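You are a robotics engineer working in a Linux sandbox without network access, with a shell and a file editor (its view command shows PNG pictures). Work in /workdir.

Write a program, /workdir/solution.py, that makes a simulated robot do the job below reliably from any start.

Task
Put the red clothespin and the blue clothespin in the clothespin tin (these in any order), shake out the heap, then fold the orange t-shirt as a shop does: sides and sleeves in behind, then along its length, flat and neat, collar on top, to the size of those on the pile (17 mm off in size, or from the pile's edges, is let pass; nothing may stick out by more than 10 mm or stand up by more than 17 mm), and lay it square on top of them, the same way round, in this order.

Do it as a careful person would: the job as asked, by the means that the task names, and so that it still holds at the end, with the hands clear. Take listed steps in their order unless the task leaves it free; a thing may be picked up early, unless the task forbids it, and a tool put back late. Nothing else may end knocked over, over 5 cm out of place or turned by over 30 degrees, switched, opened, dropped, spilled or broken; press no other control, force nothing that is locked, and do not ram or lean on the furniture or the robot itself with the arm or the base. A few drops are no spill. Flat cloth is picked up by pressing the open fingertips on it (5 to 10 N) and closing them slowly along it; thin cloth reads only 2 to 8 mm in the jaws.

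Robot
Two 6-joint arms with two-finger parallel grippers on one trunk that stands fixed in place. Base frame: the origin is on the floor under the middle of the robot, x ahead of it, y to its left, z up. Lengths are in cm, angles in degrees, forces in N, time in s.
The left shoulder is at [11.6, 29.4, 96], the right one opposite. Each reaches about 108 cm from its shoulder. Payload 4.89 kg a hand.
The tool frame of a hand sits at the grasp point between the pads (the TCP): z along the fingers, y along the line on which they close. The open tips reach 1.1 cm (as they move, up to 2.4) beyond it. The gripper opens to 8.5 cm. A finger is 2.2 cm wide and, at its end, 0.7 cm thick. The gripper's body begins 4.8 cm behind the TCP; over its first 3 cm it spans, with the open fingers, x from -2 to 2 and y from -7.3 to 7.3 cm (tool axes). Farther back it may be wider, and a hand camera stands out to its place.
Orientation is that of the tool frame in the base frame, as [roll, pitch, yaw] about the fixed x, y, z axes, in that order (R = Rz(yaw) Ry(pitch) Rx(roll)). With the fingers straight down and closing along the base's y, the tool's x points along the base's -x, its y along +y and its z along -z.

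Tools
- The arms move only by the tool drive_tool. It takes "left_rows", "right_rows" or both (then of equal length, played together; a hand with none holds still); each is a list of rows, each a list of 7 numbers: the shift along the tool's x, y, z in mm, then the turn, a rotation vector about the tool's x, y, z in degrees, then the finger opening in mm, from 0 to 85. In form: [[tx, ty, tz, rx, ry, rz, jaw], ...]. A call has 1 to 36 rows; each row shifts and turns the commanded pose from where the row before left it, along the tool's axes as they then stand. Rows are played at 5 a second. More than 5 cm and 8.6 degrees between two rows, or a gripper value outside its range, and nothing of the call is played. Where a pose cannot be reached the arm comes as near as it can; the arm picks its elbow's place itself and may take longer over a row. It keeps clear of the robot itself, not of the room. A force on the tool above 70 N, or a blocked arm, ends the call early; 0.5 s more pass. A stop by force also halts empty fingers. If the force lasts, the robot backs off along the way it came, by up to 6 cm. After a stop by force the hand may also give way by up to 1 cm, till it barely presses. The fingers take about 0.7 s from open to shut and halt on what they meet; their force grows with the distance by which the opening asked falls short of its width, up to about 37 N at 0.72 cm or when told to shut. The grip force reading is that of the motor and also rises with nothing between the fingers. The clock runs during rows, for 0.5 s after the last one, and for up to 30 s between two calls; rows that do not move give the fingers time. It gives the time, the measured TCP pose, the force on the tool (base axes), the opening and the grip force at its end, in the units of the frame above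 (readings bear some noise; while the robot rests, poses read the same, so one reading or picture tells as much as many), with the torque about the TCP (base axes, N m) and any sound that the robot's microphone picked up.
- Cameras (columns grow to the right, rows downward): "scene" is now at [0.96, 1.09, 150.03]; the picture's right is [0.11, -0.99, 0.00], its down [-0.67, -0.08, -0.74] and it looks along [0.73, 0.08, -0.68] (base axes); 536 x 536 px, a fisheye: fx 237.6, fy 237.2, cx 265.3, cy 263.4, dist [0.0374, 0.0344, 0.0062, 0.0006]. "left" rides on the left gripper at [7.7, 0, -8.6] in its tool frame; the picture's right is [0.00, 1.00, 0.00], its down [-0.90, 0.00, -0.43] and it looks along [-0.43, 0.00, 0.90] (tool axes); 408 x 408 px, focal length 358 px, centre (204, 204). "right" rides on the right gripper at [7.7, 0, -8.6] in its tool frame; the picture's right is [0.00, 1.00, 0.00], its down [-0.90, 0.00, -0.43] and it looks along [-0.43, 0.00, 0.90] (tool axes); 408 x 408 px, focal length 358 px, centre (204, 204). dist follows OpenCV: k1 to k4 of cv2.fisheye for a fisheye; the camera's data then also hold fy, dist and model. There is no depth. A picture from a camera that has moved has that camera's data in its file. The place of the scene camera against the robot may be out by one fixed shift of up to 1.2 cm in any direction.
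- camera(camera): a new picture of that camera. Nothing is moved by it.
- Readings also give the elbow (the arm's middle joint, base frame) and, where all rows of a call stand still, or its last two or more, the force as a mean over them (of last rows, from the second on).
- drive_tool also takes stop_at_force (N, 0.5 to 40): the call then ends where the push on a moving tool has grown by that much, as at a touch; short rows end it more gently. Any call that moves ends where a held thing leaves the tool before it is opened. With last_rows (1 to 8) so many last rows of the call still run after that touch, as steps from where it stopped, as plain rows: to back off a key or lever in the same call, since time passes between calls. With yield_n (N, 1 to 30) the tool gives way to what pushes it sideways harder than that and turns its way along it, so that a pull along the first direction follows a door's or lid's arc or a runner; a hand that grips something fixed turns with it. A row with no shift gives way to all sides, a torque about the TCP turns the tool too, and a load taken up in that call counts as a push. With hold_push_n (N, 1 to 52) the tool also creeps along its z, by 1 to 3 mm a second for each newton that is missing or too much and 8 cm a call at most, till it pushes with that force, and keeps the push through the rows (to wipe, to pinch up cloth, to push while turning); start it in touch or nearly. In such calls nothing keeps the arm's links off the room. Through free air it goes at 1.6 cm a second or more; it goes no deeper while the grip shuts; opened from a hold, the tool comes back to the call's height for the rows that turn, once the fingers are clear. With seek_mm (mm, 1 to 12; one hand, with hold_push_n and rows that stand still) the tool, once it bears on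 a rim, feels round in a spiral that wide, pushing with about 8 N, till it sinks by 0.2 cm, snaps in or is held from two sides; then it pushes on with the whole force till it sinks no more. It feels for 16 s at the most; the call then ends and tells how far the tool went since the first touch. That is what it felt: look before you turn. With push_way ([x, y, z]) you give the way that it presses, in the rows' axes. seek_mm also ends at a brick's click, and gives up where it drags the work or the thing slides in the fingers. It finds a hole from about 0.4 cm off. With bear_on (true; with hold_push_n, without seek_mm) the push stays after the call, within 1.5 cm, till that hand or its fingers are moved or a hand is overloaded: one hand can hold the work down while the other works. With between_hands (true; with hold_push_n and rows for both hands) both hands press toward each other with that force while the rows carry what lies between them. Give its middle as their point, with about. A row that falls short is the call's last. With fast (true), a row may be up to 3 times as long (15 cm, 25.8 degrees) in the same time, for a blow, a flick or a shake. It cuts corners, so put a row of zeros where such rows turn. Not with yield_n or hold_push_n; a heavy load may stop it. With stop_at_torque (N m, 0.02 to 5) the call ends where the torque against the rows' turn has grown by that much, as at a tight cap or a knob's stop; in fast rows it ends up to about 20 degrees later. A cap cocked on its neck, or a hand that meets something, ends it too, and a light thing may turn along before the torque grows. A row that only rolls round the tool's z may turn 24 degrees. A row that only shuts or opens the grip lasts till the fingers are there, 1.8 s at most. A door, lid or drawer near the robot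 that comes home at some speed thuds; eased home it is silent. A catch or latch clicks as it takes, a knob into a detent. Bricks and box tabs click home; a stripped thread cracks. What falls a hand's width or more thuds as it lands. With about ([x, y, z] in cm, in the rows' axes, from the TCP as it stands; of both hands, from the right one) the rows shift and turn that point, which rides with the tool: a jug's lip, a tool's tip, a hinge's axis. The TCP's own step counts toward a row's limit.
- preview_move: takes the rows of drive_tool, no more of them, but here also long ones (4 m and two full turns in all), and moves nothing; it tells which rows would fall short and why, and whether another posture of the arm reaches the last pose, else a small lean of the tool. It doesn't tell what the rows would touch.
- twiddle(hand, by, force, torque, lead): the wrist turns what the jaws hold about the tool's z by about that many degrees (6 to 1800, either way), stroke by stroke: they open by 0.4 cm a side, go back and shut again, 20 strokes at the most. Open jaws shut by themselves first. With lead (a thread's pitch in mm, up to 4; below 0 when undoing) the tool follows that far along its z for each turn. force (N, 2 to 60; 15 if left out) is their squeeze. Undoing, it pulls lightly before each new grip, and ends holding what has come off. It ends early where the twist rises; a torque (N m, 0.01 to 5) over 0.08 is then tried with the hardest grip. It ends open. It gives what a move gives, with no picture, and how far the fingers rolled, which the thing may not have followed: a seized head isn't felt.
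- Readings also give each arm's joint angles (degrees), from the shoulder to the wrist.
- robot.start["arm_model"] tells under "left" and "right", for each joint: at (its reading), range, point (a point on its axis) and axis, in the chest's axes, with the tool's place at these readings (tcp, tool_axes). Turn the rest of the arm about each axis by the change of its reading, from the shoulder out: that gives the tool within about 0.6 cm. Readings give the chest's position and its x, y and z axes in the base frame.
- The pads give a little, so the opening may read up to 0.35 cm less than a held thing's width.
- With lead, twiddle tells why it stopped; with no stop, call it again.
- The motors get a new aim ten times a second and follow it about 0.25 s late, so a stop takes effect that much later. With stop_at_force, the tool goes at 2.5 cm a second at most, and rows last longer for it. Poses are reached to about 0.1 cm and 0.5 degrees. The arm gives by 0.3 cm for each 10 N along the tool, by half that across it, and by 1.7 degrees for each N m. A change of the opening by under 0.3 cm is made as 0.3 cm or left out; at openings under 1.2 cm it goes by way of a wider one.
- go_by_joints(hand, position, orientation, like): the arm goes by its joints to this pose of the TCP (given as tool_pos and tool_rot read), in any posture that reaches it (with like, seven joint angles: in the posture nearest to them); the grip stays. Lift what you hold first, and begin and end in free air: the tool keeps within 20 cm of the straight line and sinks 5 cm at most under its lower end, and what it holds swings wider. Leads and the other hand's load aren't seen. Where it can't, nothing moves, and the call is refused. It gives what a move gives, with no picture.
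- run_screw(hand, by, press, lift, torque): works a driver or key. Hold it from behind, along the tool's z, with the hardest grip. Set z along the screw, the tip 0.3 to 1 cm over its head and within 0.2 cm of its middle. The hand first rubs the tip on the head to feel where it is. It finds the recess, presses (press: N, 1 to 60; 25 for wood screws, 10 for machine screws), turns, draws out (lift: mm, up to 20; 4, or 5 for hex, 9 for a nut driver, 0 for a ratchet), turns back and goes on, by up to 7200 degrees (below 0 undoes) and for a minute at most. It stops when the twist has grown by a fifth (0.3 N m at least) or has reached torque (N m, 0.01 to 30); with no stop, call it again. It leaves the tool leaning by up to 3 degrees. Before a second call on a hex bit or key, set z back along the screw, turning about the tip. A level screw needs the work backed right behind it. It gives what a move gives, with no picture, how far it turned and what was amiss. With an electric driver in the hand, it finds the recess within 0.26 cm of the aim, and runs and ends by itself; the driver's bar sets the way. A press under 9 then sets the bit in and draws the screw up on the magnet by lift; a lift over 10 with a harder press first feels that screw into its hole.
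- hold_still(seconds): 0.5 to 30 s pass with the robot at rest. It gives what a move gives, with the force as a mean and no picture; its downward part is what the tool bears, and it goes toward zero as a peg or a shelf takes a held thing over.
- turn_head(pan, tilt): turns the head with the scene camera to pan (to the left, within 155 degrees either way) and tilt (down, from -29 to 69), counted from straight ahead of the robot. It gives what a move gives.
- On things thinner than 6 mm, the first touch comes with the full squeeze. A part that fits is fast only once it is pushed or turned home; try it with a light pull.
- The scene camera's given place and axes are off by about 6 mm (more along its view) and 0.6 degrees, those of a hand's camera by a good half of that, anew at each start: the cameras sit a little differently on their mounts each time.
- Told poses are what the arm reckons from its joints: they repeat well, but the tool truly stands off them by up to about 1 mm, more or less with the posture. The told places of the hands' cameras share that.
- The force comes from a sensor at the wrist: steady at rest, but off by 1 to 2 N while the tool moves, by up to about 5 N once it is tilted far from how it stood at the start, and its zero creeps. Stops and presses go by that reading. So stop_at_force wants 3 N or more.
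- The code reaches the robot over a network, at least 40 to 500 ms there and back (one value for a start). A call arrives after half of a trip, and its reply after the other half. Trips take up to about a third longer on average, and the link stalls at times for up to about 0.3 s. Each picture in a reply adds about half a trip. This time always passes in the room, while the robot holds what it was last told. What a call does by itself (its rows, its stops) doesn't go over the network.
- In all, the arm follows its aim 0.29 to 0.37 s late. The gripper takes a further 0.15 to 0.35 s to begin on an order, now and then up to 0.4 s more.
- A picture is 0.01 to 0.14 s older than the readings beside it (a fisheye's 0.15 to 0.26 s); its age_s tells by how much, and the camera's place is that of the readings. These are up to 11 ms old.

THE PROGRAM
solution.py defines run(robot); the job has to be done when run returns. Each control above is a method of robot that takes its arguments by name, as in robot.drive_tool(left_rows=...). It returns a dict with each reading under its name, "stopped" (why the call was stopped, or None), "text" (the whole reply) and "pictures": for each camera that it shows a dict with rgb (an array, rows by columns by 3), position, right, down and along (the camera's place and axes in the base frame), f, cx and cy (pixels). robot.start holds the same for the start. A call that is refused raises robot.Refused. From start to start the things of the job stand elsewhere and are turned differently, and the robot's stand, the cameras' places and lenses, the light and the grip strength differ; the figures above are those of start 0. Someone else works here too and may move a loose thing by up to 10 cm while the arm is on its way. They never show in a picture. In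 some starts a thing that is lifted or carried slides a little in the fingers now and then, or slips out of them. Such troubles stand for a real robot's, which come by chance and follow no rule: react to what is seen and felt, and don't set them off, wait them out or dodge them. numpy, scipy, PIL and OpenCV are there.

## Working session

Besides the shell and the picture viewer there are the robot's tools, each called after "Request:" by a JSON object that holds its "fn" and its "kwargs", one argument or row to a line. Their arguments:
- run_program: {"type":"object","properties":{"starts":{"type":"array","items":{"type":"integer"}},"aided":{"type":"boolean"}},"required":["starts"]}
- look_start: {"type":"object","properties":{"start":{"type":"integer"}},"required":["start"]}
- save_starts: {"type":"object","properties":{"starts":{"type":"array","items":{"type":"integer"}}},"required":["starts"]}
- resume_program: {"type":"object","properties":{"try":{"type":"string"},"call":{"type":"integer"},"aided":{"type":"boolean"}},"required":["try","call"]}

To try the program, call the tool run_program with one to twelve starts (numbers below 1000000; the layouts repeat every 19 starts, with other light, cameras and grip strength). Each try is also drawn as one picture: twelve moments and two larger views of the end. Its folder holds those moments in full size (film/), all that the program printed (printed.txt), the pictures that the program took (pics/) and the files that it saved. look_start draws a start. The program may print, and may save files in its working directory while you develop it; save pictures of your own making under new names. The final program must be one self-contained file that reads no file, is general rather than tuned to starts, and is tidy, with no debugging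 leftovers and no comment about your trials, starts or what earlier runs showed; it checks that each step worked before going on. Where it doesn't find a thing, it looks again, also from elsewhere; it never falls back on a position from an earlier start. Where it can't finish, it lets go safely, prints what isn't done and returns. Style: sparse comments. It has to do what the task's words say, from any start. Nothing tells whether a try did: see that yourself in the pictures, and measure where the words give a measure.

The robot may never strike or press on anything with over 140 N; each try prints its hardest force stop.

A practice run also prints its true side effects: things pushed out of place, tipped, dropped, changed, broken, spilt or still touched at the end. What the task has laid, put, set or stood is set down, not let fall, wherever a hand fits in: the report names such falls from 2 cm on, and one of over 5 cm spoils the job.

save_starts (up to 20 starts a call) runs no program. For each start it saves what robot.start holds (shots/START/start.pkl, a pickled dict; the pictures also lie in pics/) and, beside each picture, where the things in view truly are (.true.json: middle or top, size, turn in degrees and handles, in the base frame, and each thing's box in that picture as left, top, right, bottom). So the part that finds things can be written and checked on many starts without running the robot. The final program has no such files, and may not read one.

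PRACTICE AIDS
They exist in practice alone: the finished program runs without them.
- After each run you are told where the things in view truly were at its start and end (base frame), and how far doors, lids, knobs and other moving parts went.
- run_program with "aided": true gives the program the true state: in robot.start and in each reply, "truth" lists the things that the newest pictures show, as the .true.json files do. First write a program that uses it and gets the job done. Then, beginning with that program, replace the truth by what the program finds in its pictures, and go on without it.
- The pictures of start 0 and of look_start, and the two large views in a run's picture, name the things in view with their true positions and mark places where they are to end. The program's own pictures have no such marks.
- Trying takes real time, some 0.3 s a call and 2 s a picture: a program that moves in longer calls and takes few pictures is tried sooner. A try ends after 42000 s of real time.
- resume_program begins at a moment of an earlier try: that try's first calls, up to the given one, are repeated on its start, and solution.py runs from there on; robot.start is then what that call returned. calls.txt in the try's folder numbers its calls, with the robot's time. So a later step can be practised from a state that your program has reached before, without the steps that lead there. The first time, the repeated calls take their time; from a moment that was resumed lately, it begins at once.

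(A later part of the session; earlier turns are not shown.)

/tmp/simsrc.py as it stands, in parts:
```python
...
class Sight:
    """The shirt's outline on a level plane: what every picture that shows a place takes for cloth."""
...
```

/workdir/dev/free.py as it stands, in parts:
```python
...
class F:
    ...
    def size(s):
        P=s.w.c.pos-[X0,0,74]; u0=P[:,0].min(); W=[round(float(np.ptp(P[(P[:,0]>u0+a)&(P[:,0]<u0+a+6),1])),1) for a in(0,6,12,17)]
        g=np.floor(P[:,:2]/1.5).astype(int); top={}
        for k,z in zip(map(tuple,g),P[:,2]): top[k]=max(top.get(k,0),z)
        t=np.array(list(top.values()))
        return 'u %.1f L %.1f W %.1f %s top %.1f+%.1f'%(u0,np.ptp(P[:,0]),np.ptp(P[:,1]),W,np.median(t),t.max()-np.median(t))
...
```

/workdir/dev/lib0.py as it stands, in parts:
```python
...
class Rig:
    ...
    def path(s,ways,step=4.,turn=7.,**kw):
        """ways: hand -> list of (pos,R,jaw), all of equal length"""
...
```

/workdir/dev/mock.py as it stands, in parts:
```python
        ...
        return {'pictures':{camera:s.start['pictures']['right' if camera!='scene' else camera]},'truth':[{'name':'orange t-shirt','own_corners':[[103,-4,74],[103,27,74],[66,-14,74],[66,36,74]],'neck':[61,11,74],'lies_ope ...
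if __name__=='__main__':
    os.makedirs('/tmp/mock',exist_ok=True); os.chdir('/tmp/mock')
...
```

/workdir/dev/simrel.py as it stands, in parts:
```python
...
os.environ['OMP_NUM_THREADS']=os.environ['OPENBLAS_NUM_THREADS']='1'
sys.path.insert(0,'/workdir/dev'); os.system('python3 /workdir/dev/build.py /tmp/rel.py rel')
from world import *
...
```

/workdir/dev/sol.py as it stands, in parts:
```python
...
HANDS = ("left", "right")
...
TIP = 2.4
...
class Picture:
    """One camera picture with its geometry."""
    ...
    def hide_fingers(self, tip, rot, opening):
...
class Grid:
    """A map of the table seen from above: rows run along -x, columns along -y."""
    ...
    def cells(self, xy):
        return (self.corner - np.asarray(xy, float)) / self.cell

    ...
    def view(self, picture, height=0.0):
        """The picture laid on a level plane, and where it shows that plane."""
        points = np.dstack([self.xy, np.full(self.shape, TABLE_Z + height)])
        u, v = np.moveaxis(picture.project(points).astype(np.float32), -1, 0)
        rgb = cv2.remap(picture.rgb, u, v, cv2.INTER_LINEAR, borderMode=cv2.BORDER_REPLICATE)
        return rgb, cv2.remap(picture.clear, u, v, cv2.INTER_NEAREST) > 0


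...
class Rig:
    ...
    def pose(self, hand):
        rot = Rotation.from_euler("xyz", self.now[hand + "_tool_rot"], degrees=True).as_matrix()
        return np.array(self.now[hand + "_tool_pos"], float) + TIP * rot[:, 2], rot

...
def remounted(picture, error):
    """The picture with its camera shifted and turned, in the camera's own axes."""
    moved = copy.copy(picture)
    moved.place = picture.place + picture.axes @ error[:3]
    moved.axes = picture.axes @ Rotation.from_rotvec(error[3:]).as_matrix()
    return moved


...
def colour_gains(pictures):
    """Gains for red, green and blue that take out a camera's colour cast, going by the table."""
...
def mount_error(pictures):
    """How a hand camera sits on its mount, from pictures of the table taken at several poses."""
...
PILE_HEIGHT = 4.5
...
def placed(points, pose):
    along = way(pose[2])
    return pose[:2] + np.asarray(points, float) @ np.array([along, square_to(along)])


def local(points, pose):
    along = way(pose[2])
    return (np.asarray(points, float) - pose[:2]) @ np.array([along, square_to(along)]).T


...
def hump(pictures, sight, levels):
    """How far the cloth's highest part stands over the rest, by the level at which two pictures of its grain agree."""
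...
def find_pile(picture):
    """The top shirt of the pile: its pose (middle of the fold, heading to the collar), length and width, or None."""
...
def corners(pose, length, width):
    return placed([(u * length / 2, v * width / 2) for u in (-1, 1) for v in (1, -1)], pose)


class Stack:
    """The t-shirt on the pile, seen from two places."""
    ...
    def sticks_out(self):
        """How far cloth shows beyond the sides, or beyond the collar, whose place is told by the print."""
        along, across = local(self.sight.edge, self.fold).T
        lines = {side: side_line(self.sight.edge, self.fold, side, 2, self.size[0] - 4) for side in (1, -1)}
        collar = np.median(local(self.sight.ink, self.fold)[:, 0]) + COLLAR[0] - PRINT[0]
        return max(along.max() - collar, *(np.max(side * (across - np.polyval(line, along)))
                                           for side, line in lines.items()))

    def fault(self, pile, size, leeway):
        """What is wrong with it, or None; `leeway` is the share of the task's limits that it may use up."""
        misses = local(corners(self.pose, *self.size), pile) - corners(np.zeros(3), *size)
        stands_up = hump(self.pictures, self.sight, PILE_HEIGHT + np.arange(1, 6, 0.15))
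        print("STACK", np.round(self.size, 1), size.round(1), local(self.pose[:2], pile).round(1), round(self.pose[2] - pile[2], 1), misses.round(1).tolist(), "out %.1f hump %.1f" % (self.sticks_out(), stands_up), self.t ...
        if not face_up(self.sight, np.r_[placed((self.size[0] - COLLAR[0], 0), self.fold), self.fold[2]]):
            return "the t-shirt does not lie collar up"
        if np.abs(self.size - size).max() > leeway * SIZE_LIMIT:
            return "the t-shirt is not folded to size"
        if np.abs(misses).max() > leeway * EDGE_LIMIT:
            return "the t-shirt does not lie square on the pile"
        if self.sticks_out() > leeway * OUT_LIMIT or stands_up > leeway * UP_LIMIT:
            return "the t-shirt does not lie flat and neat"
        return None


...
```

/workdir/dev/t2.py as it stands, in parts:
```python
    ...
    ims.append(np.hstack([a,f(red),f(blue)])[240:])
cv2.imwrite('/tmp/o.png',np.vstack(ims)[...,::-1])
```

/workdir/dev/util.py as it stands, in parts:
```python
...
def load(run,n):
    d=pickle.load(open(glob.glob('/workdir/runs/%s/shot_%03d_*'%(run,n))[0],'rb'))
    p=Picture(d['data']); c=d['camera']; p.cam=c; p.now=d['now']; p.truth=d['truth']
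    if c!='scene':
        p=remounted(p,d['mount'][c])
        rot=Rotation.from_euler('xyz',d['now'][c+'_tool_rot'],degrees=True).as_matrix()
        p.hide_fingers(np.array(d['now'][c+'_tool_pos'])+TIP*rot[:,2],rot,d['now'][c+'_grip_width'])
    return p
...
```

Request:
{"fn": "run_program", "kwargs": {
  "starts": [55,56,57,58,59,60,61,62,63,64,65,66],
  "aided": false
}}

```text
start 55: the program ran to its end; ended at 966 s after 363 calls; force stops 0; side effects: none; picture: runs/013_start55/film.png
truly, at the start (base frame, cm): red clothespin middle [67.4, 37.8, 74.7], turned -101.0 degrees; blue clothespin middle [73.7, 40.0, 74.7], turned -104.0 degrees; orange t-shirt middle [85.5, 2.5, 76.8], its own corners (two of the hem, then the upper outer ends) [[84.6, 9.0, 74.2], [77.8, 2.9, 74.2], [76.5, -0.9, 74.1], [91.3, 9.9, 74.1]], the middle of its top edge [87.5, -7.4, 74.2], 20% lying open; folded blue t-shirt middle [76.3, -41.8, 77.9], turned -94.0 degrees; folded yellow t-shirt middle [76.1, -41.9, 75.8], turned -97.0 degrees; laundry board middle [76.0, -41.5, 74.4], turned -96.0 degrees
truly, at the end (base frame, cm): red clothespin middle [89.1, 44.7, 75.1], turned -90.0 degrees; clothespin tin inside top [90.3, 44.7, 74.4], turned -67.0 degrees; blue clothespin middle [91.8, 44.7, 75.1], turned -92.0 degrees; orange t-shirt middle [75.1, -42.0, 80.4], its own corners (two of the hem, then the upper outer ends) [[84.9, -35.1, 79.5], [83.6, -44.8, 79.9], [75.4, -38.9, 79.4], [79.0, -46.2, 81.2]], the middle of its top edge [86.0, -43.3, 79.1], 27% lying open; folded blue t-shirt middle [76.7, -42.3, 77.9], turned -92.0 degrees; folded yellow t-shirt middle [76.6, -42.2, 75.8], turned -94.0 degrees; laundry board middle [76.5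, -42.0, 74.4], turned -93.0 degrees
Taking hold anew: the cloth is not in the fingers
Beginning the t-shirt anew: the cloth slipped from the fingers

start 56: the program ran to its end; ended at 563 s after 223 calls; force stops 0; side effects: none; picture: runs/013_start56/film.png
truly, at the start (base frame, cm): red clothespin middle [65.7, 42.4, 74.7], turned -108.0 degrees; clothespin tin inside top [83.9, 43.6, 74.4], turned -72.0 degrees; blue clothespin middle [72.4, 38.5, 74.7], turned -81.0 degrees; orange t-shirt middle [84.5, 2.0, 76.8], its own corners (two of the hem, then the upper outer ends) [[78.5, 4.5, 74.2], [80.4, -4.5, 74.2], [83.1, -7.5, 74.1], [81.1, 10.6, 74.1]], the middle of its top edge [94.2, -1.2, 74.2], 20% lying open
truly, at the end (base frame, cm): red clothespin middle [82.5, 44.0, 75.1], turned -89.0 degrees; clothespin tin inside top [83.9, 43.6, 74.4], turned -72.0 degrees; blue clothespin middle [85.3, 43.7, 75.1], turned -91.0 degrees; orange t-shirt middle [78.7, -31.8, 80.2], its own corners (two of the hem, then the upper outer ends) [[87.6, -29.6, 80.1], [87.6, -35.7, 79.7], [82.8, -28.1, 80.0], [81.8, -34.4, 80.3]], the middle of its top edge [90.1, -30.9, 79.1], 29% lying open; folded blue t-shirt middle [79.9, -31.9, 77.9], turned -86.0 degrees; folded yellow t-shirt middle [79.9, -31.4, 75.8], turned -89.0 degrees; clothespin tin middle [83.9, 43.6, 76.5], turned -72.0 degrees; laundry board middle [79.6, -31.6, 74.4], turned -88.0 degrees

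start 57: the program ran to its end; ended at 1106 s after 431 calls; force stops 0; side effects: none; picture: runs/013_start57/film.png
truly, at the start (base frame, cm): red clothespin middle [65.4, 40.5, 74.7], turned -92.0 degrees; clothespin tin inside top [86.6, 44.8, 74.4], turned -106.0 degrees; blue clothespin middle [74.4, 38.4, 74.7], turned -90.0 degrees; orange t-shirt middle [85.5, 0.4, 76.8], its own corners (two of the hem, then the upper outer ends) [[86.4, -6.1, 74.2], [93.2, 0.1, 74.2], [94.5, 3.9, 74.1], [79.8, -7.0, 74.1]], the middle of its top edge [83.4, 10.4, 74.2], 20% lying open
truly, at the end (base frame, cm): red clothespin middle [85.2, 45.1, 75.1], turned -90.0 degrees; clothespin tin inside top [86.6, 44.8, 74.4], turned -106.0 degrees; blue clothespin middle [88.0, 44.9, 75.1], turned -92.0 degrees; orange t-shirt middle [82.9, -34.3, 80.3], its own corners (two of the hem, then the upper outer ends) [[94.7, -32.7, 79.1], [89.6, -41.4, 80.2], [86.9, -33.5, 79.4], [84.5, -40.1, 81.1]], the middle of its top edge [94.8, -33.4, 80.0], 29% lying open; folded blue t-shirt middle [83.8, -34.8, 77.9], turned -102.0 degrees; folded yellow t-shirt middle [83.6, -34.7, 75.8], turned -105.0 degrees; laundry board middle [83.6, -34.4, 74.4], turned -104.0 degrees; clothespin tin middle [86.6, 44.8, 76.5], turned -106.0 degrees
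truly, parts that move: brown carton left bottom flap turns from 90 (shut) to 0 (open) degrees: 0 at the start, 0 to 0 on the way, 0 at the end
Beginning the t-shirt anew: the t-shirt is not folded to size

start 58: the program ran to its end; ended at 449 s after 182 calls; force stops 0; side effects: none; picture: runs/013_start58/film.png
truly, at the start (base frame, cm): red clothespin middle [65.2, 38.8, 74.7], turned -89.0 degrees; clothespin tin inside top [89.9, 41.4, 74.4], turned -93.0 degrees; blue clothespin middle [73.3, 38.9, 74.7], turned -107.0 degrees; orange t-shirt middle [85.8, 0.4, 76.8], its own corners (two of the hem, then the upper outer ends) [[88.5, -5.6, 74.2], [93.3, 2.2, 74.2], [93.5, 6.3, 74.1], [82.3, -8.2, 74.1]], the middle of its top edge [81.1, 9.5, 74.2], 20% lying open
truly, at the end (base frame, cm): red clothespin middle [89.2, 41.8, 75.1], turned -92.0 degrees; clothespin tin inside top [89.9, 41.6, 74.4], turned -93.0 degrees; blue clothespin middle [91.8, 41.7, 75.1], turned -92.0 degrees; orange t-shirt middle [77.2, -35.8, 80.3], its own corners (two of the hem, then the upper outer ends) [[86.0, -29.6, 79.9], [88.5, -36.5, 79.4], [77.5, -33.3, 79.8], [80.9, -38.8, 80.8]], the middle of its top edge [87.4, -32.4, 79.7], 27% lying open; folded blue t-shirt middle [78.7, -35.3, 77.9], turned -70.0 degrees; folded yellow t-shirt middle [78.5, -34.8, 75.8], turned -73.0 degrees; laundry board middle [78.3, -35.1, 74.4], turned -72.0 degrees

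start 59: the program ran to its end; ended at 1043 s after 370 calls; force stops 0; side effects: none; picture: runs/013_start59/film.png
truly, at the start (base frame, cm): red clothespin middle [64.9, 39.4, 74.7], turned -85.0 degrees; clothespin tin inside top [90.8, 41.2, 74.4], turned -80.0 degrees; blue clothespin middle [74.3, 40.0, 74.7], turned -98.0 degrees; orange t-shirt middle [86.5, 1.0, 76.8], its own corners (two of the hem, then the upper outer ends) [[92.6, -1.3, 74.2], [90.4, 7.6, 74.2], [87.6, 10.5, 74.1], [90.2, -7.6, 74.1]], the middle of its top edge [76.7, 3.9, 74.2], 20% lying open
truly, at the end (base frame, cm): red clothespin middle [89.3, 41.6, 75.1], turned -90.0 degrees; clothespin tin inside top [90.8, 41.2, 74.4], turned -80.0 degrees; blue clothespin middle [92.2, 41.5, 75.1], turned -90.0 degrees; orange t-shirt middle [75.2, -35.1, 80.2], its own corners (two of the hem, then the upper outer ends) [[84.1, -32.8, 79.5], [85.0, -37.4, 79.9], [77.8, -34.6, 79.7], [76.0, -37.9, 81.0]], the middle of its top edge [85.6, -33.8, 79.1], 28% lying open; folded blue t-shirt middle [76.4, -35.0, 77.9], turned -85.0 degrees; folded yellow t-shirt middle [76.5, -34.4, 75.8], turned -88.0 degrees; laundry board middle [76.1, -34.7, 74.4], turned -86.0 degrees
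Beginning the t-shirt anew: the t-shirt is not folded to size

start 60: the program ran to its end; ended at 1204 s after 495 calls; force stops 0; side effects: none; picture: runs/013_start60/film.png
truly, at the start (base frame, cm): red clothespin middle [65.0, 43.7, 74.7], turned -80.0 degrees; blue clothespin middle [73.7, 40.5, 74.7], turned -93.0 degrees; orange t-shirt middle [85.9, 2.5, 76.8], its own corners (two of the hem, then the upper outer ends) [[87.8, 8.8, 74.2], [79.0, 6.0, 74.2], [76.3, 3.0, 74.1], [94.2, 6.8, 74.1]], the middle of its top edge [83.7, -7.4, 74.2], 20% lying open; clothespin tin middle [85.7, 40.7, 76.5], turned -93.0 degrees
truly, at the end (base frame, cm): red clothespin middle [84.4, 40.7, 75.1], turned -90.0 degrees; clothespin tin inside top [85.7, 40.7, 74.4], turned -93.0 degrees; blue clothespin middle [87.1, 40.7, 75.1], turned -92.0 degrees; orange t-shirt middle [85.3, -36.7, 80.4], its own corners (two of the hem, then the upper outer ends) [[96.4, -36.5, 79.9], [94.2, -38.6, 80.3], [90.0, -33.4, 79.9], [85.8, -39.6, 81.3]], the middle of its top edge [95.7, -37.6, 79.8], 26% lying open; folded blue t-shirt middle [86.9, -37.0, 77.9], turned -98.0 degrees; clothespin tin middle [85.7, 40.7, 76.5], turned -93.0 degrees; folded yellow t-shirt middle [86.8, -37.2, 75.8], turned -101.0 degrees; laundry board middle [86.7, -36.6, 74.4], turned -100.0 degrees
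truly, parts that move: brown carton back bottom flap turns from 90 (shut) to 0 (open) degrees: 0 at the start, 0 to 0 on the way, 0 at the end; brown carton left bottom flap turns from 90 (shut) to 0 (open) degrees: 0 at the start, 0 to 0 on the way, 0 at the end
Beginning the t-shirt anew: the t-shirt is not folded to size

start 61: the program ran to its end; ended at 451 s after 183 calls; force stops 0; side effects: none; picture: runs/013_start61/film.png
truly, at the start (base frame, cm): red clothespin middle [66.8, 41.5, 74.7], turned -82.0 degrees; clothespin tin inside top [90.6, 43.7, 74.4], turned -101.0 degrees; blue clothespin middle [73.6, 39.5, 74.7], turned -97.0 degrees; orange t-shirt middle [86.0, 2.4, 76.8], its own corners (two of the hem, then the upper outer ends) [[88.3, 8.6, 74.2], [79.4, 6.4, 74.2], [76.4, 3.6, 74.1], [94.6, 6.1, 74.1]], the middle of its top edge [83.0, -7.3, 74.2], 20% lying open; clothespin tin middle [90.6, 43.7, 76.5], turned -101.0 degrees
truly, at the end (base frame, cm): red clothespin middle [89.6, 43.7, 75.1], turned -91.0 degrees; clothespin tin inside top [90.6, 43.7, 74.4], turned -101.0 degrees; blue clothespin middle [92.3, 43.7, 75.1], turned -93.0 degrees; orange t-shirt middle [84.6, -39.8, 80.3], its own corners (two of the hem, then the upper outer ends) [[95.2, -36.4, 79.9], [92.9, -40.5, 79.9], [83.4, -39.4, 79.8], [87.3, -40.5, 80.4]], the middle of its top edge [95.7, -39.6, 79.1], 27% lying open; folded blue t-shirt middle [85.3, -39.7, 77.9], turned -86.0 degrees; folded yellow t-shirt middle [85.3, -39.1, 75.8], turned -89.0 degrees; laundry board middle [85.0, -39.4, 74.4], turned -87.0 degrees

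start 62: the program ran to its end; ended at 494 s after 212 calls; force stops 0; side effects: none; picture: runs/013_start62/film.png
truly, at the start (base frame, cm): red clothespin middle [67.6, 41.4, 74.7], turned -91.0 degrees; blue clothespin middle [71.8, 37.8, 74.7], turned -87.0 degrees; orange t-shirt middle [85.4, 2.5, 76.8], its own corners (two of the hem, then the upper outer ends) [[83.9, 8.9, 74.2], [77.7, 2.2, 74.2], [76.8, -1.7, 74.1], [90.5, 10.3, 74.1]], the middle of its top edge [88.3, -7.2, 74.2], 20% lying open
truly, at the end (base frame, cm): red clothespin middle [87.8, 46.9, 75.1], turned -90.0 degrees; blue clothespin middle [90.6, 46.5, 75.1], turned -91.0 degrees; orange t-shirt middle [86.2, -39.1, 80.3], its own corners (two of the hem, then the upper outer ends) [[93.6, -34.3, 79.5], [98.9, -42.6, 80.1], [84.5, -36.9, 80.1], [91.3, -42.6, 80.8]], the middle of its top edge [97.5, -42.0, 80.5], 27% lying open; folded blue t-shirt middle [87.4, -39.4, 77.9], turned -89.0 degrees; folded yellow t-shirt middle [87.2, -39.1, 75.8], turned -92.0 degrees; laundry board middle [87.1, -39.0, 74.4], turned -90.0 degrees
Taking hold anew: the cloth slipped from the fingers

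start 63: the program ran to its end; ended at 439 s after 177 calls; force stops 0; side effects: none; picture: runs/013_start63/film.png
truly, at the start (base frame, cm): red clothespin middle [67.1, 37.8, 74.7], turned -72.0 degrees; clothespin tin inside top [87.0, 43.4, 74.4], turned -87.0 degrees; blue clothespin middle [72.0, 39.0, 74.7], turned -91.0 degrees; orange t-shirt middle [85.4, 0.4, 76.8], its own corners (two of the hem, then the upper outer ends) [[85.9, -6.2, 74.2], [93.1, -0.5, 74.2], [94.6, 3.3, 74.1], [79.2, -6.5, 74.1]], the middle of its top edge [84.1, 10.5, 74.2], 20% lying open
truly, at the end (base frame, cm): red clothespin middle [85.6, 43.7, 75.1], turned -89.0 degrees; clothespin tin inside top [87.0, 43.4, 74.4], turned -87.0 degrees; blue clothespin middle [88.5, 43.6, 75.1], turned -91.0 degrees; orange t-shirt middle [86.3, -29.8, 80.1], its own corners (two of the hem, then the upper outer ends) [[96.0, -25.2, 79.9], [98.1, -31.2, 79.5], [88.0, -27.7, 80.5], [89.1, -32.7, 80.1]], the middle of its top edge [96.6, -26.5, 80.1], 28% lying open; clothespin tin middle [87.0, 43.4, 76.5], turned -87.0 degrees
Taking hold anew: the cloth slipped from the fingers

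start 64: the program ran to its end; ended at 590 s after 247 calls; force stops 0; side effects: none; picture: runs/013_start64/film.png
truly, at the start (base frame, cm): red clothespin middle [66.1, 38.4, 74.7], turned -79.0 degrees; clothespin tin inside top [84.1, 44.1, 74.4], turned -65.0 degrees; blue clothespin middle [73.8, 40.4, 74.7], turned -89.0 degrees; orange t-shirt middle [85.5, 0.4, 76.8], its own corners (two of the hem, then the upper outer ends) [[86.0, -6.1, 74.2], [93.1, -0.4, 74.2], [94.6, 3.4, 74.1], [79.4, -6.6, 74.1]], the middle of its top edge [83.9, 10.5, 74.2], 20% lying open
truly, at the end (base frame, cm): red clothespin middle [82.9, 44.2, 75.1], turned -90.0 degrees; clothespin tin inside top [84.1, 44.1, 74.4], turned -65.0 degrees; blue clothespin middle [85.7, 44.2, 75.1], turned -93.0 degrees; orange t-shirt middle [88.7, -35.1, 80.2], its own corners (two of the hem, then the upper outer ends) [[96.5, -27.7, 80.0], [99.7, -31.6, 79.9], [90.6, -32.6, 79.4], [93.4, -37.9, 80.3]], the middle of its top edge [96.7, -28.5, 80.6], 27% lying open; clothespin tin middle [84.1, 44.1, 76.5], turned -65.0 degrees

start 65: the program ran to its end; ended at 1473 s after 510 calls; force stops 0; side effects: none; picture: runs/013_start65/film.png
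truly, at the start (base frame, cm): red clothespin middle [66.3, 40.5, 74.7], turned -99.0 degrees; clothespin tin inside top [90.9, 43.0, 74.4], turned -94.0 degrees; blue clothespin middle [72.8, 39.0, 74.7], turned -84.0 degrees; orange t-shirt middle [85.7, 2.5, 76.8], its own corners (two of the hem, then the upper outer ends) [[85.9, 9.1, 74.2], [78.1, 4.2, 74.2], [76.2, 0.6, 74.1], [92.6, 8.8, 74.1]], the middle of its top edge [86.0, -7.6, 74.2], 21% lying open; folded blue t-shirt middle [83.1, -37.5, 77.9], turned -107.0 degrees
truly, at the end (base frame, cm): red clothespin middle [89.6, 43.3, 75.1], turned -90.0 degrees; clothespin tin inside top [90.9, 43.0, 74.4], turned -94.0 degrees; blue clothespin middle [92.3, 43.0, 75.1], turned -92.0 degrees; orange t-shirt middle [82.5, -37.1, 80.2], its own corners (two of the hem, then the upper outer ends) [[90.8, -37.1, 80.8], [91.5, -41.7, 79.9], [86.2, -34.7, 79.9], [84.4, -43.2, 80.5]], the middle of its top edge [93.4, -39.7, 79.1], 28% lying open; folded blue t-shirt middle [83.6, -37.8, 77.9], turned -105.0 degrees; folded yellow t-shirt middle [83.4, -37.6, 75.8], turned -107.0 degrees; laundry board middle [83.4, -37.5, 74.4], turned -106.0 degrees
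Beginning the t-shirt anew: the t-shirt does not lie square on the pile
Beginning the t-shirt anew: the t-shirt is not folded to size
Taking hold anew: the cloth slipped from the fingers
Taking hold anew: the cloth is not in the fingers

start 66: the program ran to its end; ended at 1013 s after 380 calls; force stops 0; side effects: none; picture: runs/013_start66/film.png
truly, at the start (base frame, cm): red clothespin middle [66.1, 42.3, 74.7], turned -66.0 degrees; clothespin tin inside top [88.4, 44.3, 74.4], turned -113.0 degrees; blue clothespin middle [74.2, 38.4, 74.7], turned -92.0 degrees; orange t-shirt middle [84.6, 2.1, 76.8], its own corners (two of the hem, then the upper outer ends) [[78.7, 5.0, 74.2], [80.0, -4.1, 74.2], [82.4, -7.3, 74.1], [81.8, 10.9, 74.1]], the middle of its top edge [94.0, -1.9, 74.2], 20% lying open; clothespin tin middle [88.4, 44.3, 76.5], turned -113.0 degrees
truly, at the end (base frame, cm): red clothespin middle [87.2, 44.2, 75.1], turned -90.0 degrees; clothespin tin inside top [88.4, 44.3, 74.4], turned -113.0 degrees; blue clothespin middle [89.9, 44.5, 75.1], turned -93.0 degrees; orange t-shirt middle [78.8, -42.2, 80.2], its own corners (two of the hem, then the upper outer ends) [[88.3, -40.7, 79.8], [87.4, -43.9, 80.5], [82.5, -40.3, 79.9], [80.1, -45.7, 81.1]], the middle of its top edge [89.8, -44.8, 79.1], 28% lying open; folded blue t-shirt middle [80.0, -42.4, 77.9], turned -101.0 degrees; folded yellow t-shirt middle [79.8, -42.5, 75.8], turned -103.0 degrees; laundry board middle [79.7, -42.1, 74.4], turned -102.0 degrees; clothespin tin middle [88.4, 44.3, 76.5], turned -113.0 degrees
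Beginning the t-shirt anew: the t-shirt does not lie flat and neat
```

```bash
cd /workdir/runs; ls 013_start55; ls 013_start55/film; ls 013_start55/pics | tail -12; cat 013_start55/pics/$(ls 013_start55/pics | grep json | tail -1) | head -c 1200; tail -25 013_start55/calls.txt; python3 -c "
from PIL import Image; import glob
print(Image.open('013_start55/film.png').size,[ (f,Image.open(f).size) for f in sorted(glob.glob('013_start55/film/*'))[-3:]])"
```

```text
calls.txt
film
film.png
pics
printed.txt
solution.py
00_0s.png
01_38s.png
02_83s.png
03_123s.png
04_199s.png
05_282s.png
06_424s.png
07_598s.png
08_689s.png
09_731s.png
10_856s.png
11_966s.png
384_right.json
384_right.png
391_right.json
391_right.png
404_right.json
404_right.png
406_right.json
406_right.png
414_right.json
414_right.png
416_right.json
416_right.png
{"position": [72.95, -45.71, 117.04], "right": [0.0062, 1.0, -0.0026], "down": [0.9919, -0.0057, 0.1268], "along": [0.1268, -0.0034, -0.992], "f": 358.2, "cx": 204.0, "cy": 204.0, "age_s": 0.019}339 888.3 s camera
340 892.6 s drive_tool
341 894.4 s drive_tool
342 897.3 s drive_tool
343 902.9 s drive_tool
344 907.0 s drive_tool
345 909.8 s drive_tool
346 915.0 s drive_tool
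347 923.1 s drive_tool
348 931.3 s drive_tool
349 932.5 s drive_tool
350 935.7 s drive_tool
351 936.0 s camera
352 938.4 s drive_tool
353 938.7 s camera
354 943.5 s drive_tool
355 948.7 s drive_tool
356 950.1 s drive_tool
357 954.4 s drive_tool
358 956.2 s drive_tool
359 959.6 s drive_tool
360 959.9 s camera
361 962.3 s drive_tool
362 962.6 s camera
363 965.9 s drive_tool
(1280, 1000) [('013_start55/film/09_731s.png', (640, 400)), ('013_start55/film/10_856s.png', (640, 400)), ('013_start55/film/11_966s.png', (640, 400))]
```

View /workdir/runs/013_start55/film.png

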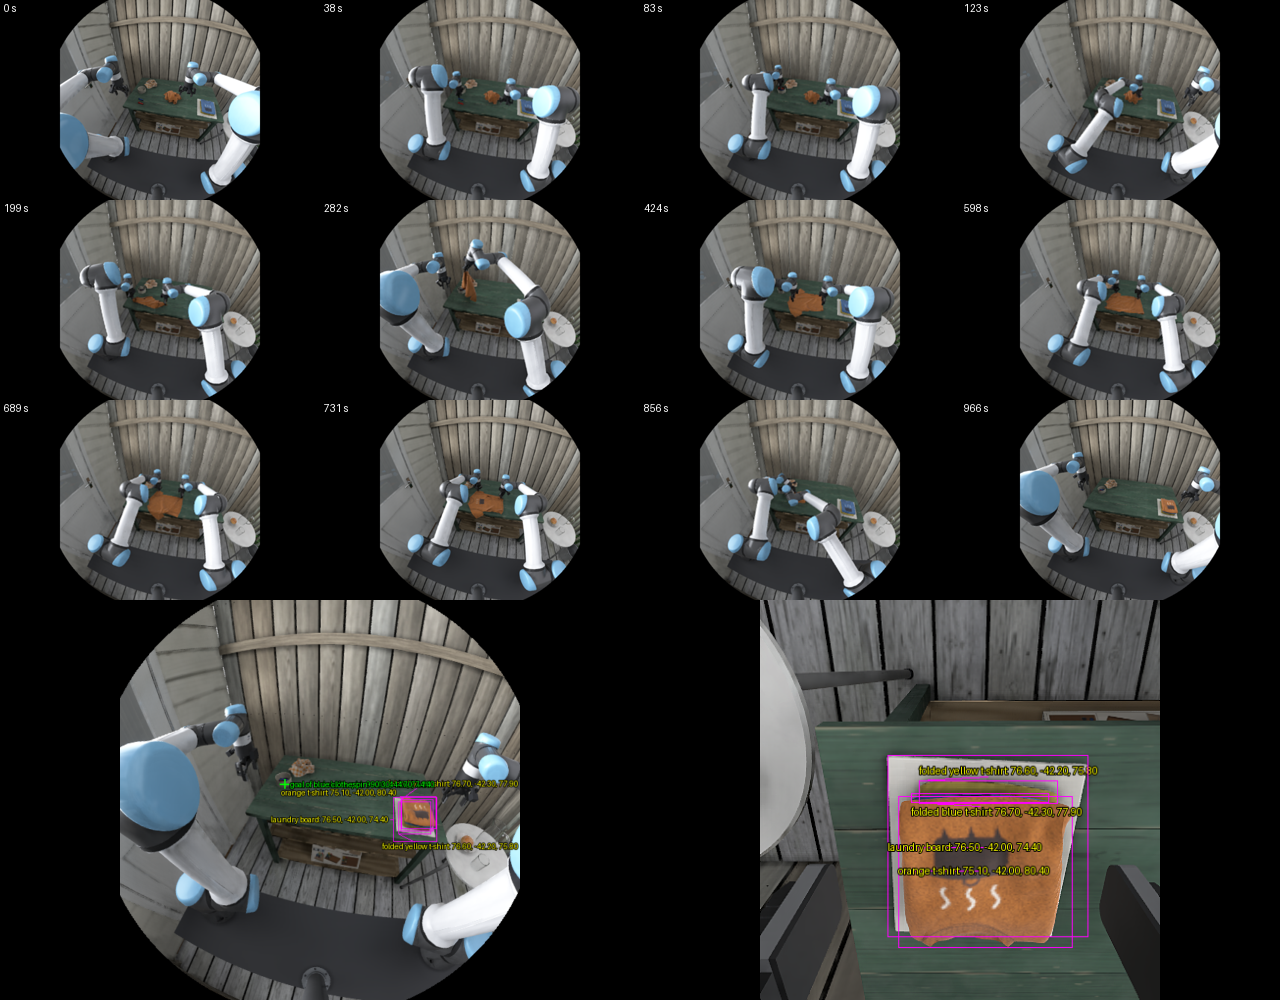

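```bash
cd /workdir/runs; cat > /tmp/relm.py <<'E'
import sys,json,glob,io,os; sys.path.insert(0,'/workdir/dev')
from sol import *; import sol
CAM=np.array([[0,1,0],[-.9026,0,-.4305],[-.4305,0,.9026]]).T
def raw(f,g=1.0):
    d=json.load(open(f)); d['rgb']=cv2.imread(f[:-4]+'png')[...,::-1]; return Picture(d,g)
def hand(f,m=np.zeros(6),g=1.0,w=8.5):
    p=raw(f,g); rot=p.axes@CAM.T; tip=p.place-rot@[7.7,0,-8.6]+TIP*rot[:,2]
    p=remounted(p,m); p.hide_fingers(tip,rot,w); p.name=os.path.basename(f); return p
class Run:
    def __init__(s,d):
        s.d='/workdir/runs/'+d; s.f={h:sorted(f for f in glob.glob(s.d+'/pics/*_%s.json'%h) if not os.path.basename(f).startswith('000')) for h in HANDS}; s.m={}; s.g={}
        c=s.d+'/cal.pkl'
        if os.path.exists(c): s.m,s.g=pickle.load(open(c,'rb')); return
        for h in HANDS:
            ps=[hand(f) for f in s.f[h][:4]]
            with contextlib.redirect_stdout(io.StringIO()): s.m[h]=mount_error(ps)
            s.g[h]=colour_gains(ps)
        pickle.dump((s.m,s.g),open(c,'wb'))
    def pic(s,h,i): return hand(s.f[h][i],s.m[h],s.g[h])
BLUE={55:(76.7,-42.3,-92),56:(79.9,-31.9,-86),57:(83.8,-34.8,-102),58:(78.7,-35.3,-70),59:(76.4,-35,-85),60:(86.9,-37,-98),61:(85.3,-39.7,-86),62:(87.4,-39.4,-89),65:(83.6,-37.8,-105),66:(80,-42.4,-101)}
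def last_stack(r,near):
    ps=[r.pic('right',-2),r.pic('right',-1)]; q=list(ps); sol.look_down=lambda *a: q.pop(0); sol.show=lambda *a: 0
    class H: truth={}
    return Stack(H,near),ps
if __name__=='__main__':
    ims=[]
    for k in range(55,67):
        r=Run('013_start%d'%k); first=find_pile(r.pic('right',5)); p0=np.r_[placed((first[1]/2,0),first[0]),first[0][2]]
        b=BLUE.get(k); pile=np.array([b[0],b[1],b[2]+90.]) if b else p0
        st,ps=last_stack(r,pile); size=np.array([22.9,18.9])
        with contextlib.redirect_stdout(io.StringIO()): hp=hump(st.pictures,st.sight,PILE_HEIGHT+np.arange(1,6,.15))
        e=local(st.sight.edge,pile); mis=local(corners(st.pose,*st.size),pile)-corners(np.zeros(3),*size)
        print(k,'seen',p0.round(1),np.round(first[1:],1),'true' if b else 'START',pile.round(1),'| size',st.size.round(1),'off',local(st.pose[:2],pile).round(1),'turn %.1f'%(st.pose[2]-pile[2]),'corner miss %.1f'%np.abs(mis).max(),'out %.1f hump %.1f'%(st.sticks_out(),hp),flush=True)
        g=Grid((pile[0]-16,pile[0]+16,pile[1]-16,pile[1]+16),.1); im=np.ascontiguousarray(np.clip(g.view(ps[0],PILE_HEIGHT+1.5)[0]*1.15,0,255).astype(np.uint8)[...,::-1])
        for grow,c in((0,(255,255,0)),(3.4,(0,255,255))):
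            if b: cv2.polylines(im,[np.round(g.cells(corners(pile,*(size+grow))[[0,1,3,2]])[:,::-1]).astype(np.int32)],1,c,1)
        cv2.putText(im,str(k),(4,16),0,.6,(255,255,255),2); ims.append(cv2.resize(im,(320,320)))
    cv2.imwrite('/tmp/o.png',np.vstack([np.hstack(ims[i:i+4]) for i in(0,4,8)]))
E
ls 013_start55/pics | head -60 | grep json | tr '\n' ' '; python3 /tmp/relm.py
```

```text
000_left.json 000_right.json 000_scene.json 001_scene.json 003_left.json 004_right.json 007_left.json 008_right.json 011_left.json 012_right.json 014_left.json 015_right.json 018_left.json 020_left.json 023_left.json 025_left.json 033_left.json 041_left.json 044_left.json 047_left.json 049_left.json 057_left.json 065_left.json 068_left.json 071_right.json 073_right.json 076_left.json 077_right.json 095_left.json 096_right.json 55 seen [ 76.  -41.9  -3.1] [22.  18.1] true [ 76.7 -42.3  -2. ] | size [22.5 18.7] off [-0.6  0.1] turn 1.4 corner miss 1.0 out 0.1 hump 0.9
56 seen [ 78.8 -31.6   2.1] [22.  18.1] true [ 79.9 -31.9   4. ] | size [23.5 19.1] off [-0.3  0.3] turn 0.1 corner miss 0.6 out 0.2 hump 1.2
57 seen [ 83.2 -34.3 -13.7] [21.9 18.1] true [ 83.8 -34.8 -12. ] | size [23.7 19.8] off [0.1 0.8] turn 4.1 corner miss 2.0 out 0.3 hump 0.9
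58 seen [ 78.1 -35.3  18.4] [21.8 18.1] true [ 78.7 -35.3  20. ] | size [22.2 19. ] off [-0.7 -0.2] turn -1.7 corner miss 1.3 out 0.2 hump 0.6
59 seen [ 75.8 -34.6   3.4] [22.  18.2] true [ 76.4 -35.    5. ] | size [22.5 19.4] off [-0.6  0.1] turn -2.1 corner miss 1.2 out 0.2 hump 1.2
60 seen [ 86.4 -36.7 -10.1] [21.9 18.1] true [ 86.9 -37.   -8. ] | size [22.6 18.4] off [-0.7  0.1] turn 0.4 corner miss 1.0 out 0.2 hump 1.2
61 seen [ 84.5 -39.4   2.3] [22.  18.1] true [ 85.3 -39.7   4. ] | size [23.4 18.4] off [0.2 0.3] turn 0.3 corner miss 0.6 out 0.2 hump 1.2
62 seen [ 86.9 -39.1  -0.4] [21.9 18. ] true [ 87.4 -39.4   1. ] | size [23.2 19. ] off [0.1 0.2] turn 2.2 corner miss 0.8 out 0.2 hump 0.7
63 seen [ 87.1 -29.6   9.2] [21.9 18.1] START [ 87.1 -29.6   9.2] | size [23.  19.4] off [0.3 0.4] turn 4.8 corner miss 1.6 out 0.2 hump 0.7
64 seen [ 89.5 -34.5  30.1] [21.8 18. ] START [ 89.5 -34.5  30.1] | size [22.5 19.6] off [0.1 0.1] turn 3.6 corner miss 1.1 out 0.3 hump 0.6
65 seen [ 83.1 -37.3 -16.2] [22.  18.1] true [ 83.6 -37.8 -15. ] | size [23.2 18.7] off [-0.3  0.4] turn -0.5 corner miss 0.6 out 0.1 hump 0.8
66 seen [ 79.5 -41.9 -12.1] [21.9 18.1] true [ 80.  -42.4 -11. ] | size [23.1 18.5] off [-0.2 -0.2] turn 0.5 corner miss 0.5 out 0.2 hump 1.1
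```

View /tmp/o.png

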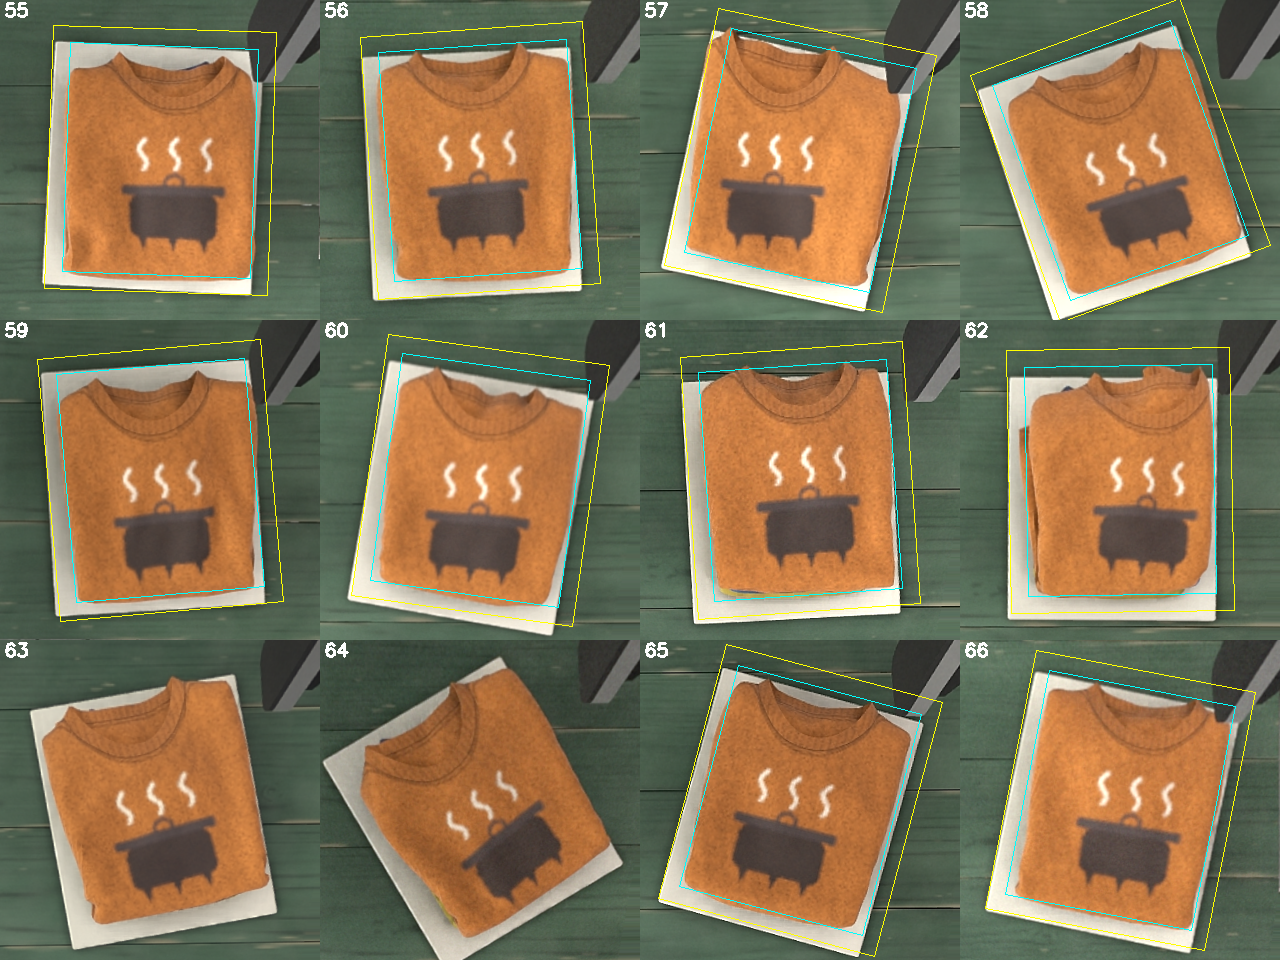

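```bash
cd /workdir/runs; cat > /tmp/relv.py <<'E'
import sys; sys.path.insert(0,'/tmp'); from relm import *
ims=[]
for k in map(int,sys.argv[1:]):
    r=Run('013_start%d'%k)
    for i in(-2,-1):
        p=r.pic('right',i); ims.append(cv2.resize(np.clip(p.rgb*1.2,0,255).astype(np.uint8)[30:330,30:380,::-1],None,fx=1.6,fy=1.6,interpolation=cv2.INTER_CUBIC))
cv2.imwrite('/tmp/o.png',np.vstack([np.hstack(ims[i:i+2]) for i in range(0,len(ims),2)]))
E
python3 /tmp/relv.py 57 62; cat > /tmp/rele.py <<'E'
import sys; sys.path.insert(0,'/tmp'); from relm import *
for k in range(55,67):
    r=Run('013_start%d'%k); b=BLUE.get(k)
    first=find_pile(r.pic('right',5)); p0=np.r_[placed((first[1]/2,0),first[0]),first[0][2]]
    pile=np.array([b[0],b[1],b[2]+90.]) if b else p0+(.6,-.35,1.5)
    ps=[r.pic('right',-2),r.pic('right',-1)]; o=[]
    for h in(5.3,6.3):
        e=local(Sight(ps,h).edge,pile); o.append('h%.1f fold %+.1f collar %+.1f right %+.1f left %+.1f'%(h,-e[:,0].min()-11.45,e[:,0].max()-11.45,-e[:,1].min()-9.45,e[:,1].max()-9.45))
    s=Sight(ps,6.8); ink=local(s.ink,pile); e=local(s.edge,pile); m=np.abs(e[:,0]+3)<3
    print(k,*o,'print off-centre %+.1f'%(np.mean(np.percentile(ink[:,1],[3,97]))-(e[m,1].max()+e[m,1].min())/2),sep=' | ')
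E
python3 /tmp/rele.py
```

```text
55 | h5.3 fold +0.6 collar -0.9 right +0.1 left +0.3 | h6.3 fold +0.4 collar -1.3 right -0.1 left +0.1 | print off-centre -1.4
56 | h5.3 fold +0.7 collar -0.0 right -0.0 left +0.5 | h6.3 fold +0.6 collar -0.6 right -0.2 left +0.4 | print off-centre +0.1
57 | h5.3 fold +0.1 collar +0.2 right +0.1 left +2.0 | h6.3 fold -0.0 collar -0.3 right -0.2 left +1.8 | print off-centre +1.4
58 | h5.3 fold +0.6 collar -0.9 right +0.6 left -0.1 | h6.3 fold +0.4 collar -1.4 right +0.4 left -0.2 | print off-centre -0.2
59 | h5.3 fold +0.5 collar -0.8 right +0.5 left +0.3 | h6.3 fold +0.3 collar -1.3 right +0.3 left +0.1 | print off-centre -0.1
60 | h5.3 fold +0.6 collar -0.9 right -0.2 left +0.1 | h6.3 fold +0.6 collar -1.6 right -0.5 left -0.1 | print off-centre -0.3
61 | h5.3 fold -0.0 collar +0.5 right -0.3 left +0.2 | h6.3 fold -0.0 collar -0.2 right -0.5 left +0.0 | print off-centre -0.8
62 | h5.3 fold +0.1 collar +0.4 right -0.2 left +0.6 | h6.3 fold +0.1 collar -0.4 right -0.3 left +0.4 | print off-centre -2.2
63 | h5.3 fold +0.1 collar +0.1 right -0.5 left +1.5 | h6.3 fold +0.1 collar -0.7 right -0.8 left +1.4 | print off-centre -0.3
64 | h5.3 fold +0.3 collar -0.3 right -0.2 left +1.1 | h6.3 fold +0.2 collar -0.8 right -0.6 left +1.1 | print off-centre -0.3
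65 | h5.3 fold +0.5 collar -0.1 right -0.4 left +0.6 | h6.3 fold +0.4 collar -0.7 right -0.5 left +0.3 | print off-centre +0.4
66 | h5.3 fold +0.3 collar -0.0 right +0.1 left -0.2 | h6.3 fold +0.2 collar -0.6 right +0.0 left -0.4 | print off-centre -1.1
```

View /tmp/o.png

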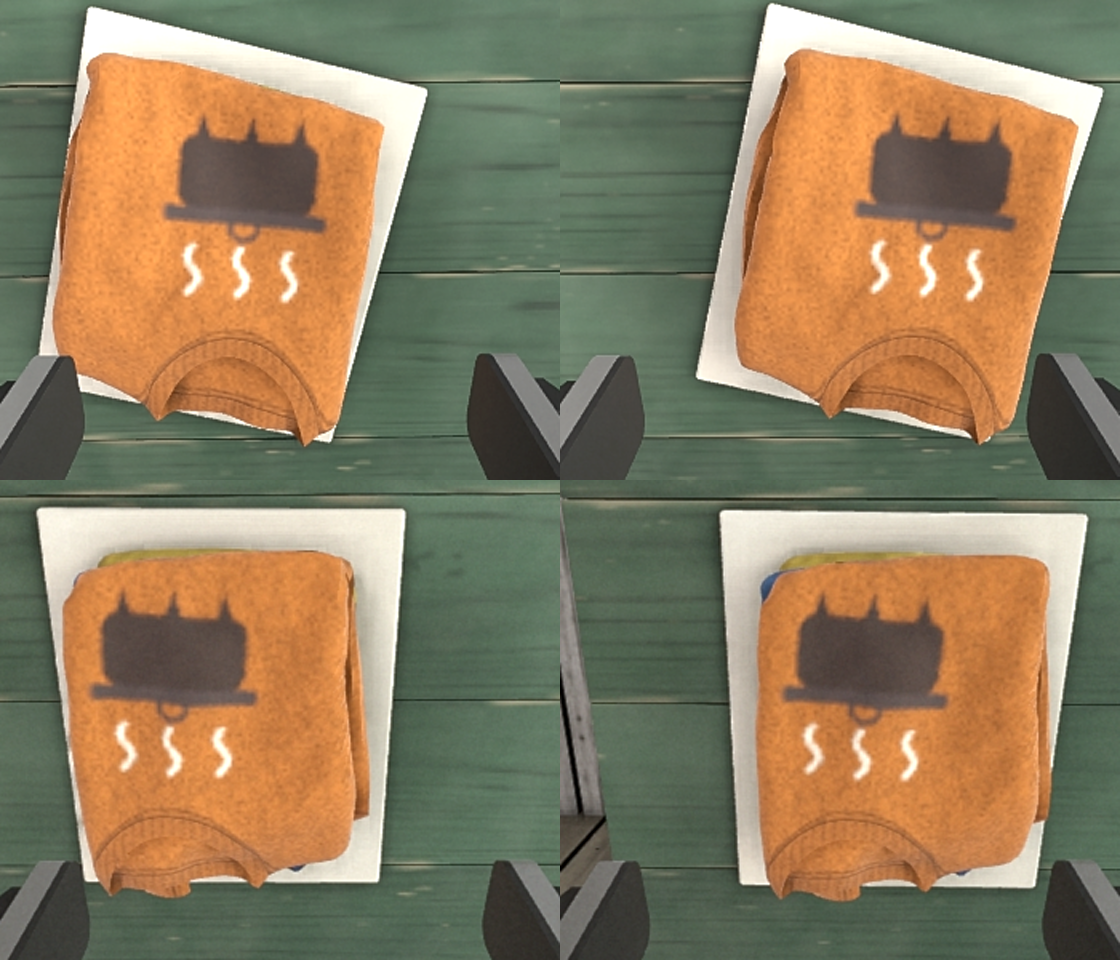

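```bash
cd /workdir/runs; cat > /tmp/rels.py <<'E'
# event list of a rel run
import sys; sys.path.insert(0,'/tmp'); from relm import *
def events(r):
    L={int(os.path.basename(f)[:3]):i for i,f in enumerate(r.f['left'])}; R={int(os.path.basename(f)[:3]):i for i,f in enumerate(r.f['right'])}
    allf=sorted(os.path.basename(f) for f in glob.glob(r.d+'/pics/*.json') if not os.path.basename(f).startswith('000')); T=[float(l.split()[1]) for l in open(r.d+'/calls.txt') if 'camera' in l]
    t={int(f[:3]):x for f,x in zip(allf,T)}; ev=[]
    for n in sorted(R)[4:]:
        z=json.load(open(r.f['right'][R[n]]))['position'][2]-74
        if n-1 in L and L[n-1]>=4: ev.append(('survey' if z>50 else 'strip' if z>44.5 else 'packet',t[n],(L[n-1],R[n]),z))
        else: ev.append(('down',t[n],R[n],z))
    return ev
def pair(r,e): return [r.pic('left',e[2][0]),r.pic('right',e[2][1])]
if __name__=='__main__':
    for k in map(int,sys.argv[1:]):
        print(k,' '.join('%s%.0f'%({'survey':'.','strip':'STRIP','packet':'PACK','down':'d'}[e[0]],e[1]) for e in events(Run('013_start%d'%k))))
E
python3 /tmp/rels.py $(seq 55 66)
```

```text
55 d100 d104 .110 .150 .185 .218 .291 .325 .356 .409 .421 .433 .454 d482 .487 .516 .549 .584 .622 .660 .698 .741 .780 .792 .813 STRIP833 PACK865 d869 d888 d936 d939 d960 d963
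56 d93 d96 .100 .132 .167 .199 .255 .294 .331 .364 .401 .422 STRIP441 PACK469 d473 d491 d539 d541 d558 d560
57 d94 d97 .101 .136 .168 .200 .246 .258 .269 .281 .292 .334 .373 .413 .446 .467 STRIP486 PACK512 d516 d533 d580 d581 .586 .615 d619 d638 d639 .643 .684 .714 .746 .784 .822 .862 .903 .936 .956 STRIP975 PACK1011 d1014 d1032 d1080 d1082 d1101 d1103
58 d96 d99 .102 .151 .178 .212 .246 .280 .300 STRIP319 PACK353 d357 d377 d425 d427 d445 d446
59 d105 d108 .113 .146 .182 .217 .268 .304 .316 .355 .397 .442 .464 STRIP484 PACK519 d523 d542 d592 d594 .599 .637 d641 d660 d662 .666 .704 .735 .770 .827 .866 .891 STRIP913 PACK942 d946 d965 d1015 d1017 d1036 d1040
60 d82 d84 .88 .114 .147 .177 .229 .265 .302 .334 .370 .380 .411 .449 .487 .523 .558 .569 .580 .589 .610 STRIP627 PACK655 d658 d675 d719 d720 .724 .752 d755 d773 d774 .777 .810 .836 .879 .928 .961 .999 .1030 .1041 .1060 STRIP1078 PACK1110 d1114 d1132 d1178 d1180 d1199 d1201
61 d98 d101 .105 .135 .165 .199 .246 .280 .300 STRIP319 PACK352 d356 d375 d425 d427 d446 d448
62 d83 d86 .89 .120 .147 .179 .230 .256 .293 .328 .347 STRIP369 PACK402 d406 d424 d471 d472 d490 d492
63 d93 d96 .100 d120 .154 .189 .226 .264 d286 STRIP304 PACK338 d342 d361 d411 d413 d432 d435
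64 d83 d86 .89 .130 .164 .195 .226 .260 .290 .321 .356 .398 .433 .453 STRIP470 PACK495 d499 d517 d568 d569 d586 d588
65 d108 d111 .116 .153 .186 .222 .272 .313 .350 .372 STRIP394 PACK434 d439 d458 d509 d512 .517 .557 d562 d582 d584 .589 .620 .653 .689 .732 .772 .794 STRIP821 PACK852 d857 d876 d926 d928 .934 .971 d976 d998 d1000 .1005 .1034 .1099 .1135 .1166 .1213 .1256 .1298 .1320 STRIP1342 PACK1371 d1376 d1395 d1444 d1446 d1467 d1470
66 d98 d101 .105 .137 .168 .202 .255 .268 .282 .324 .362 .373 .385 .406 STRIP426 PACK465 d469 d489 d538 d540 .544 .575 d579 d600 d602 .606 .637 .668 .702 .731 .805 .839 .860 STRIP879 PACK912 d916 d936 d984 d987 d1008 d1010
```

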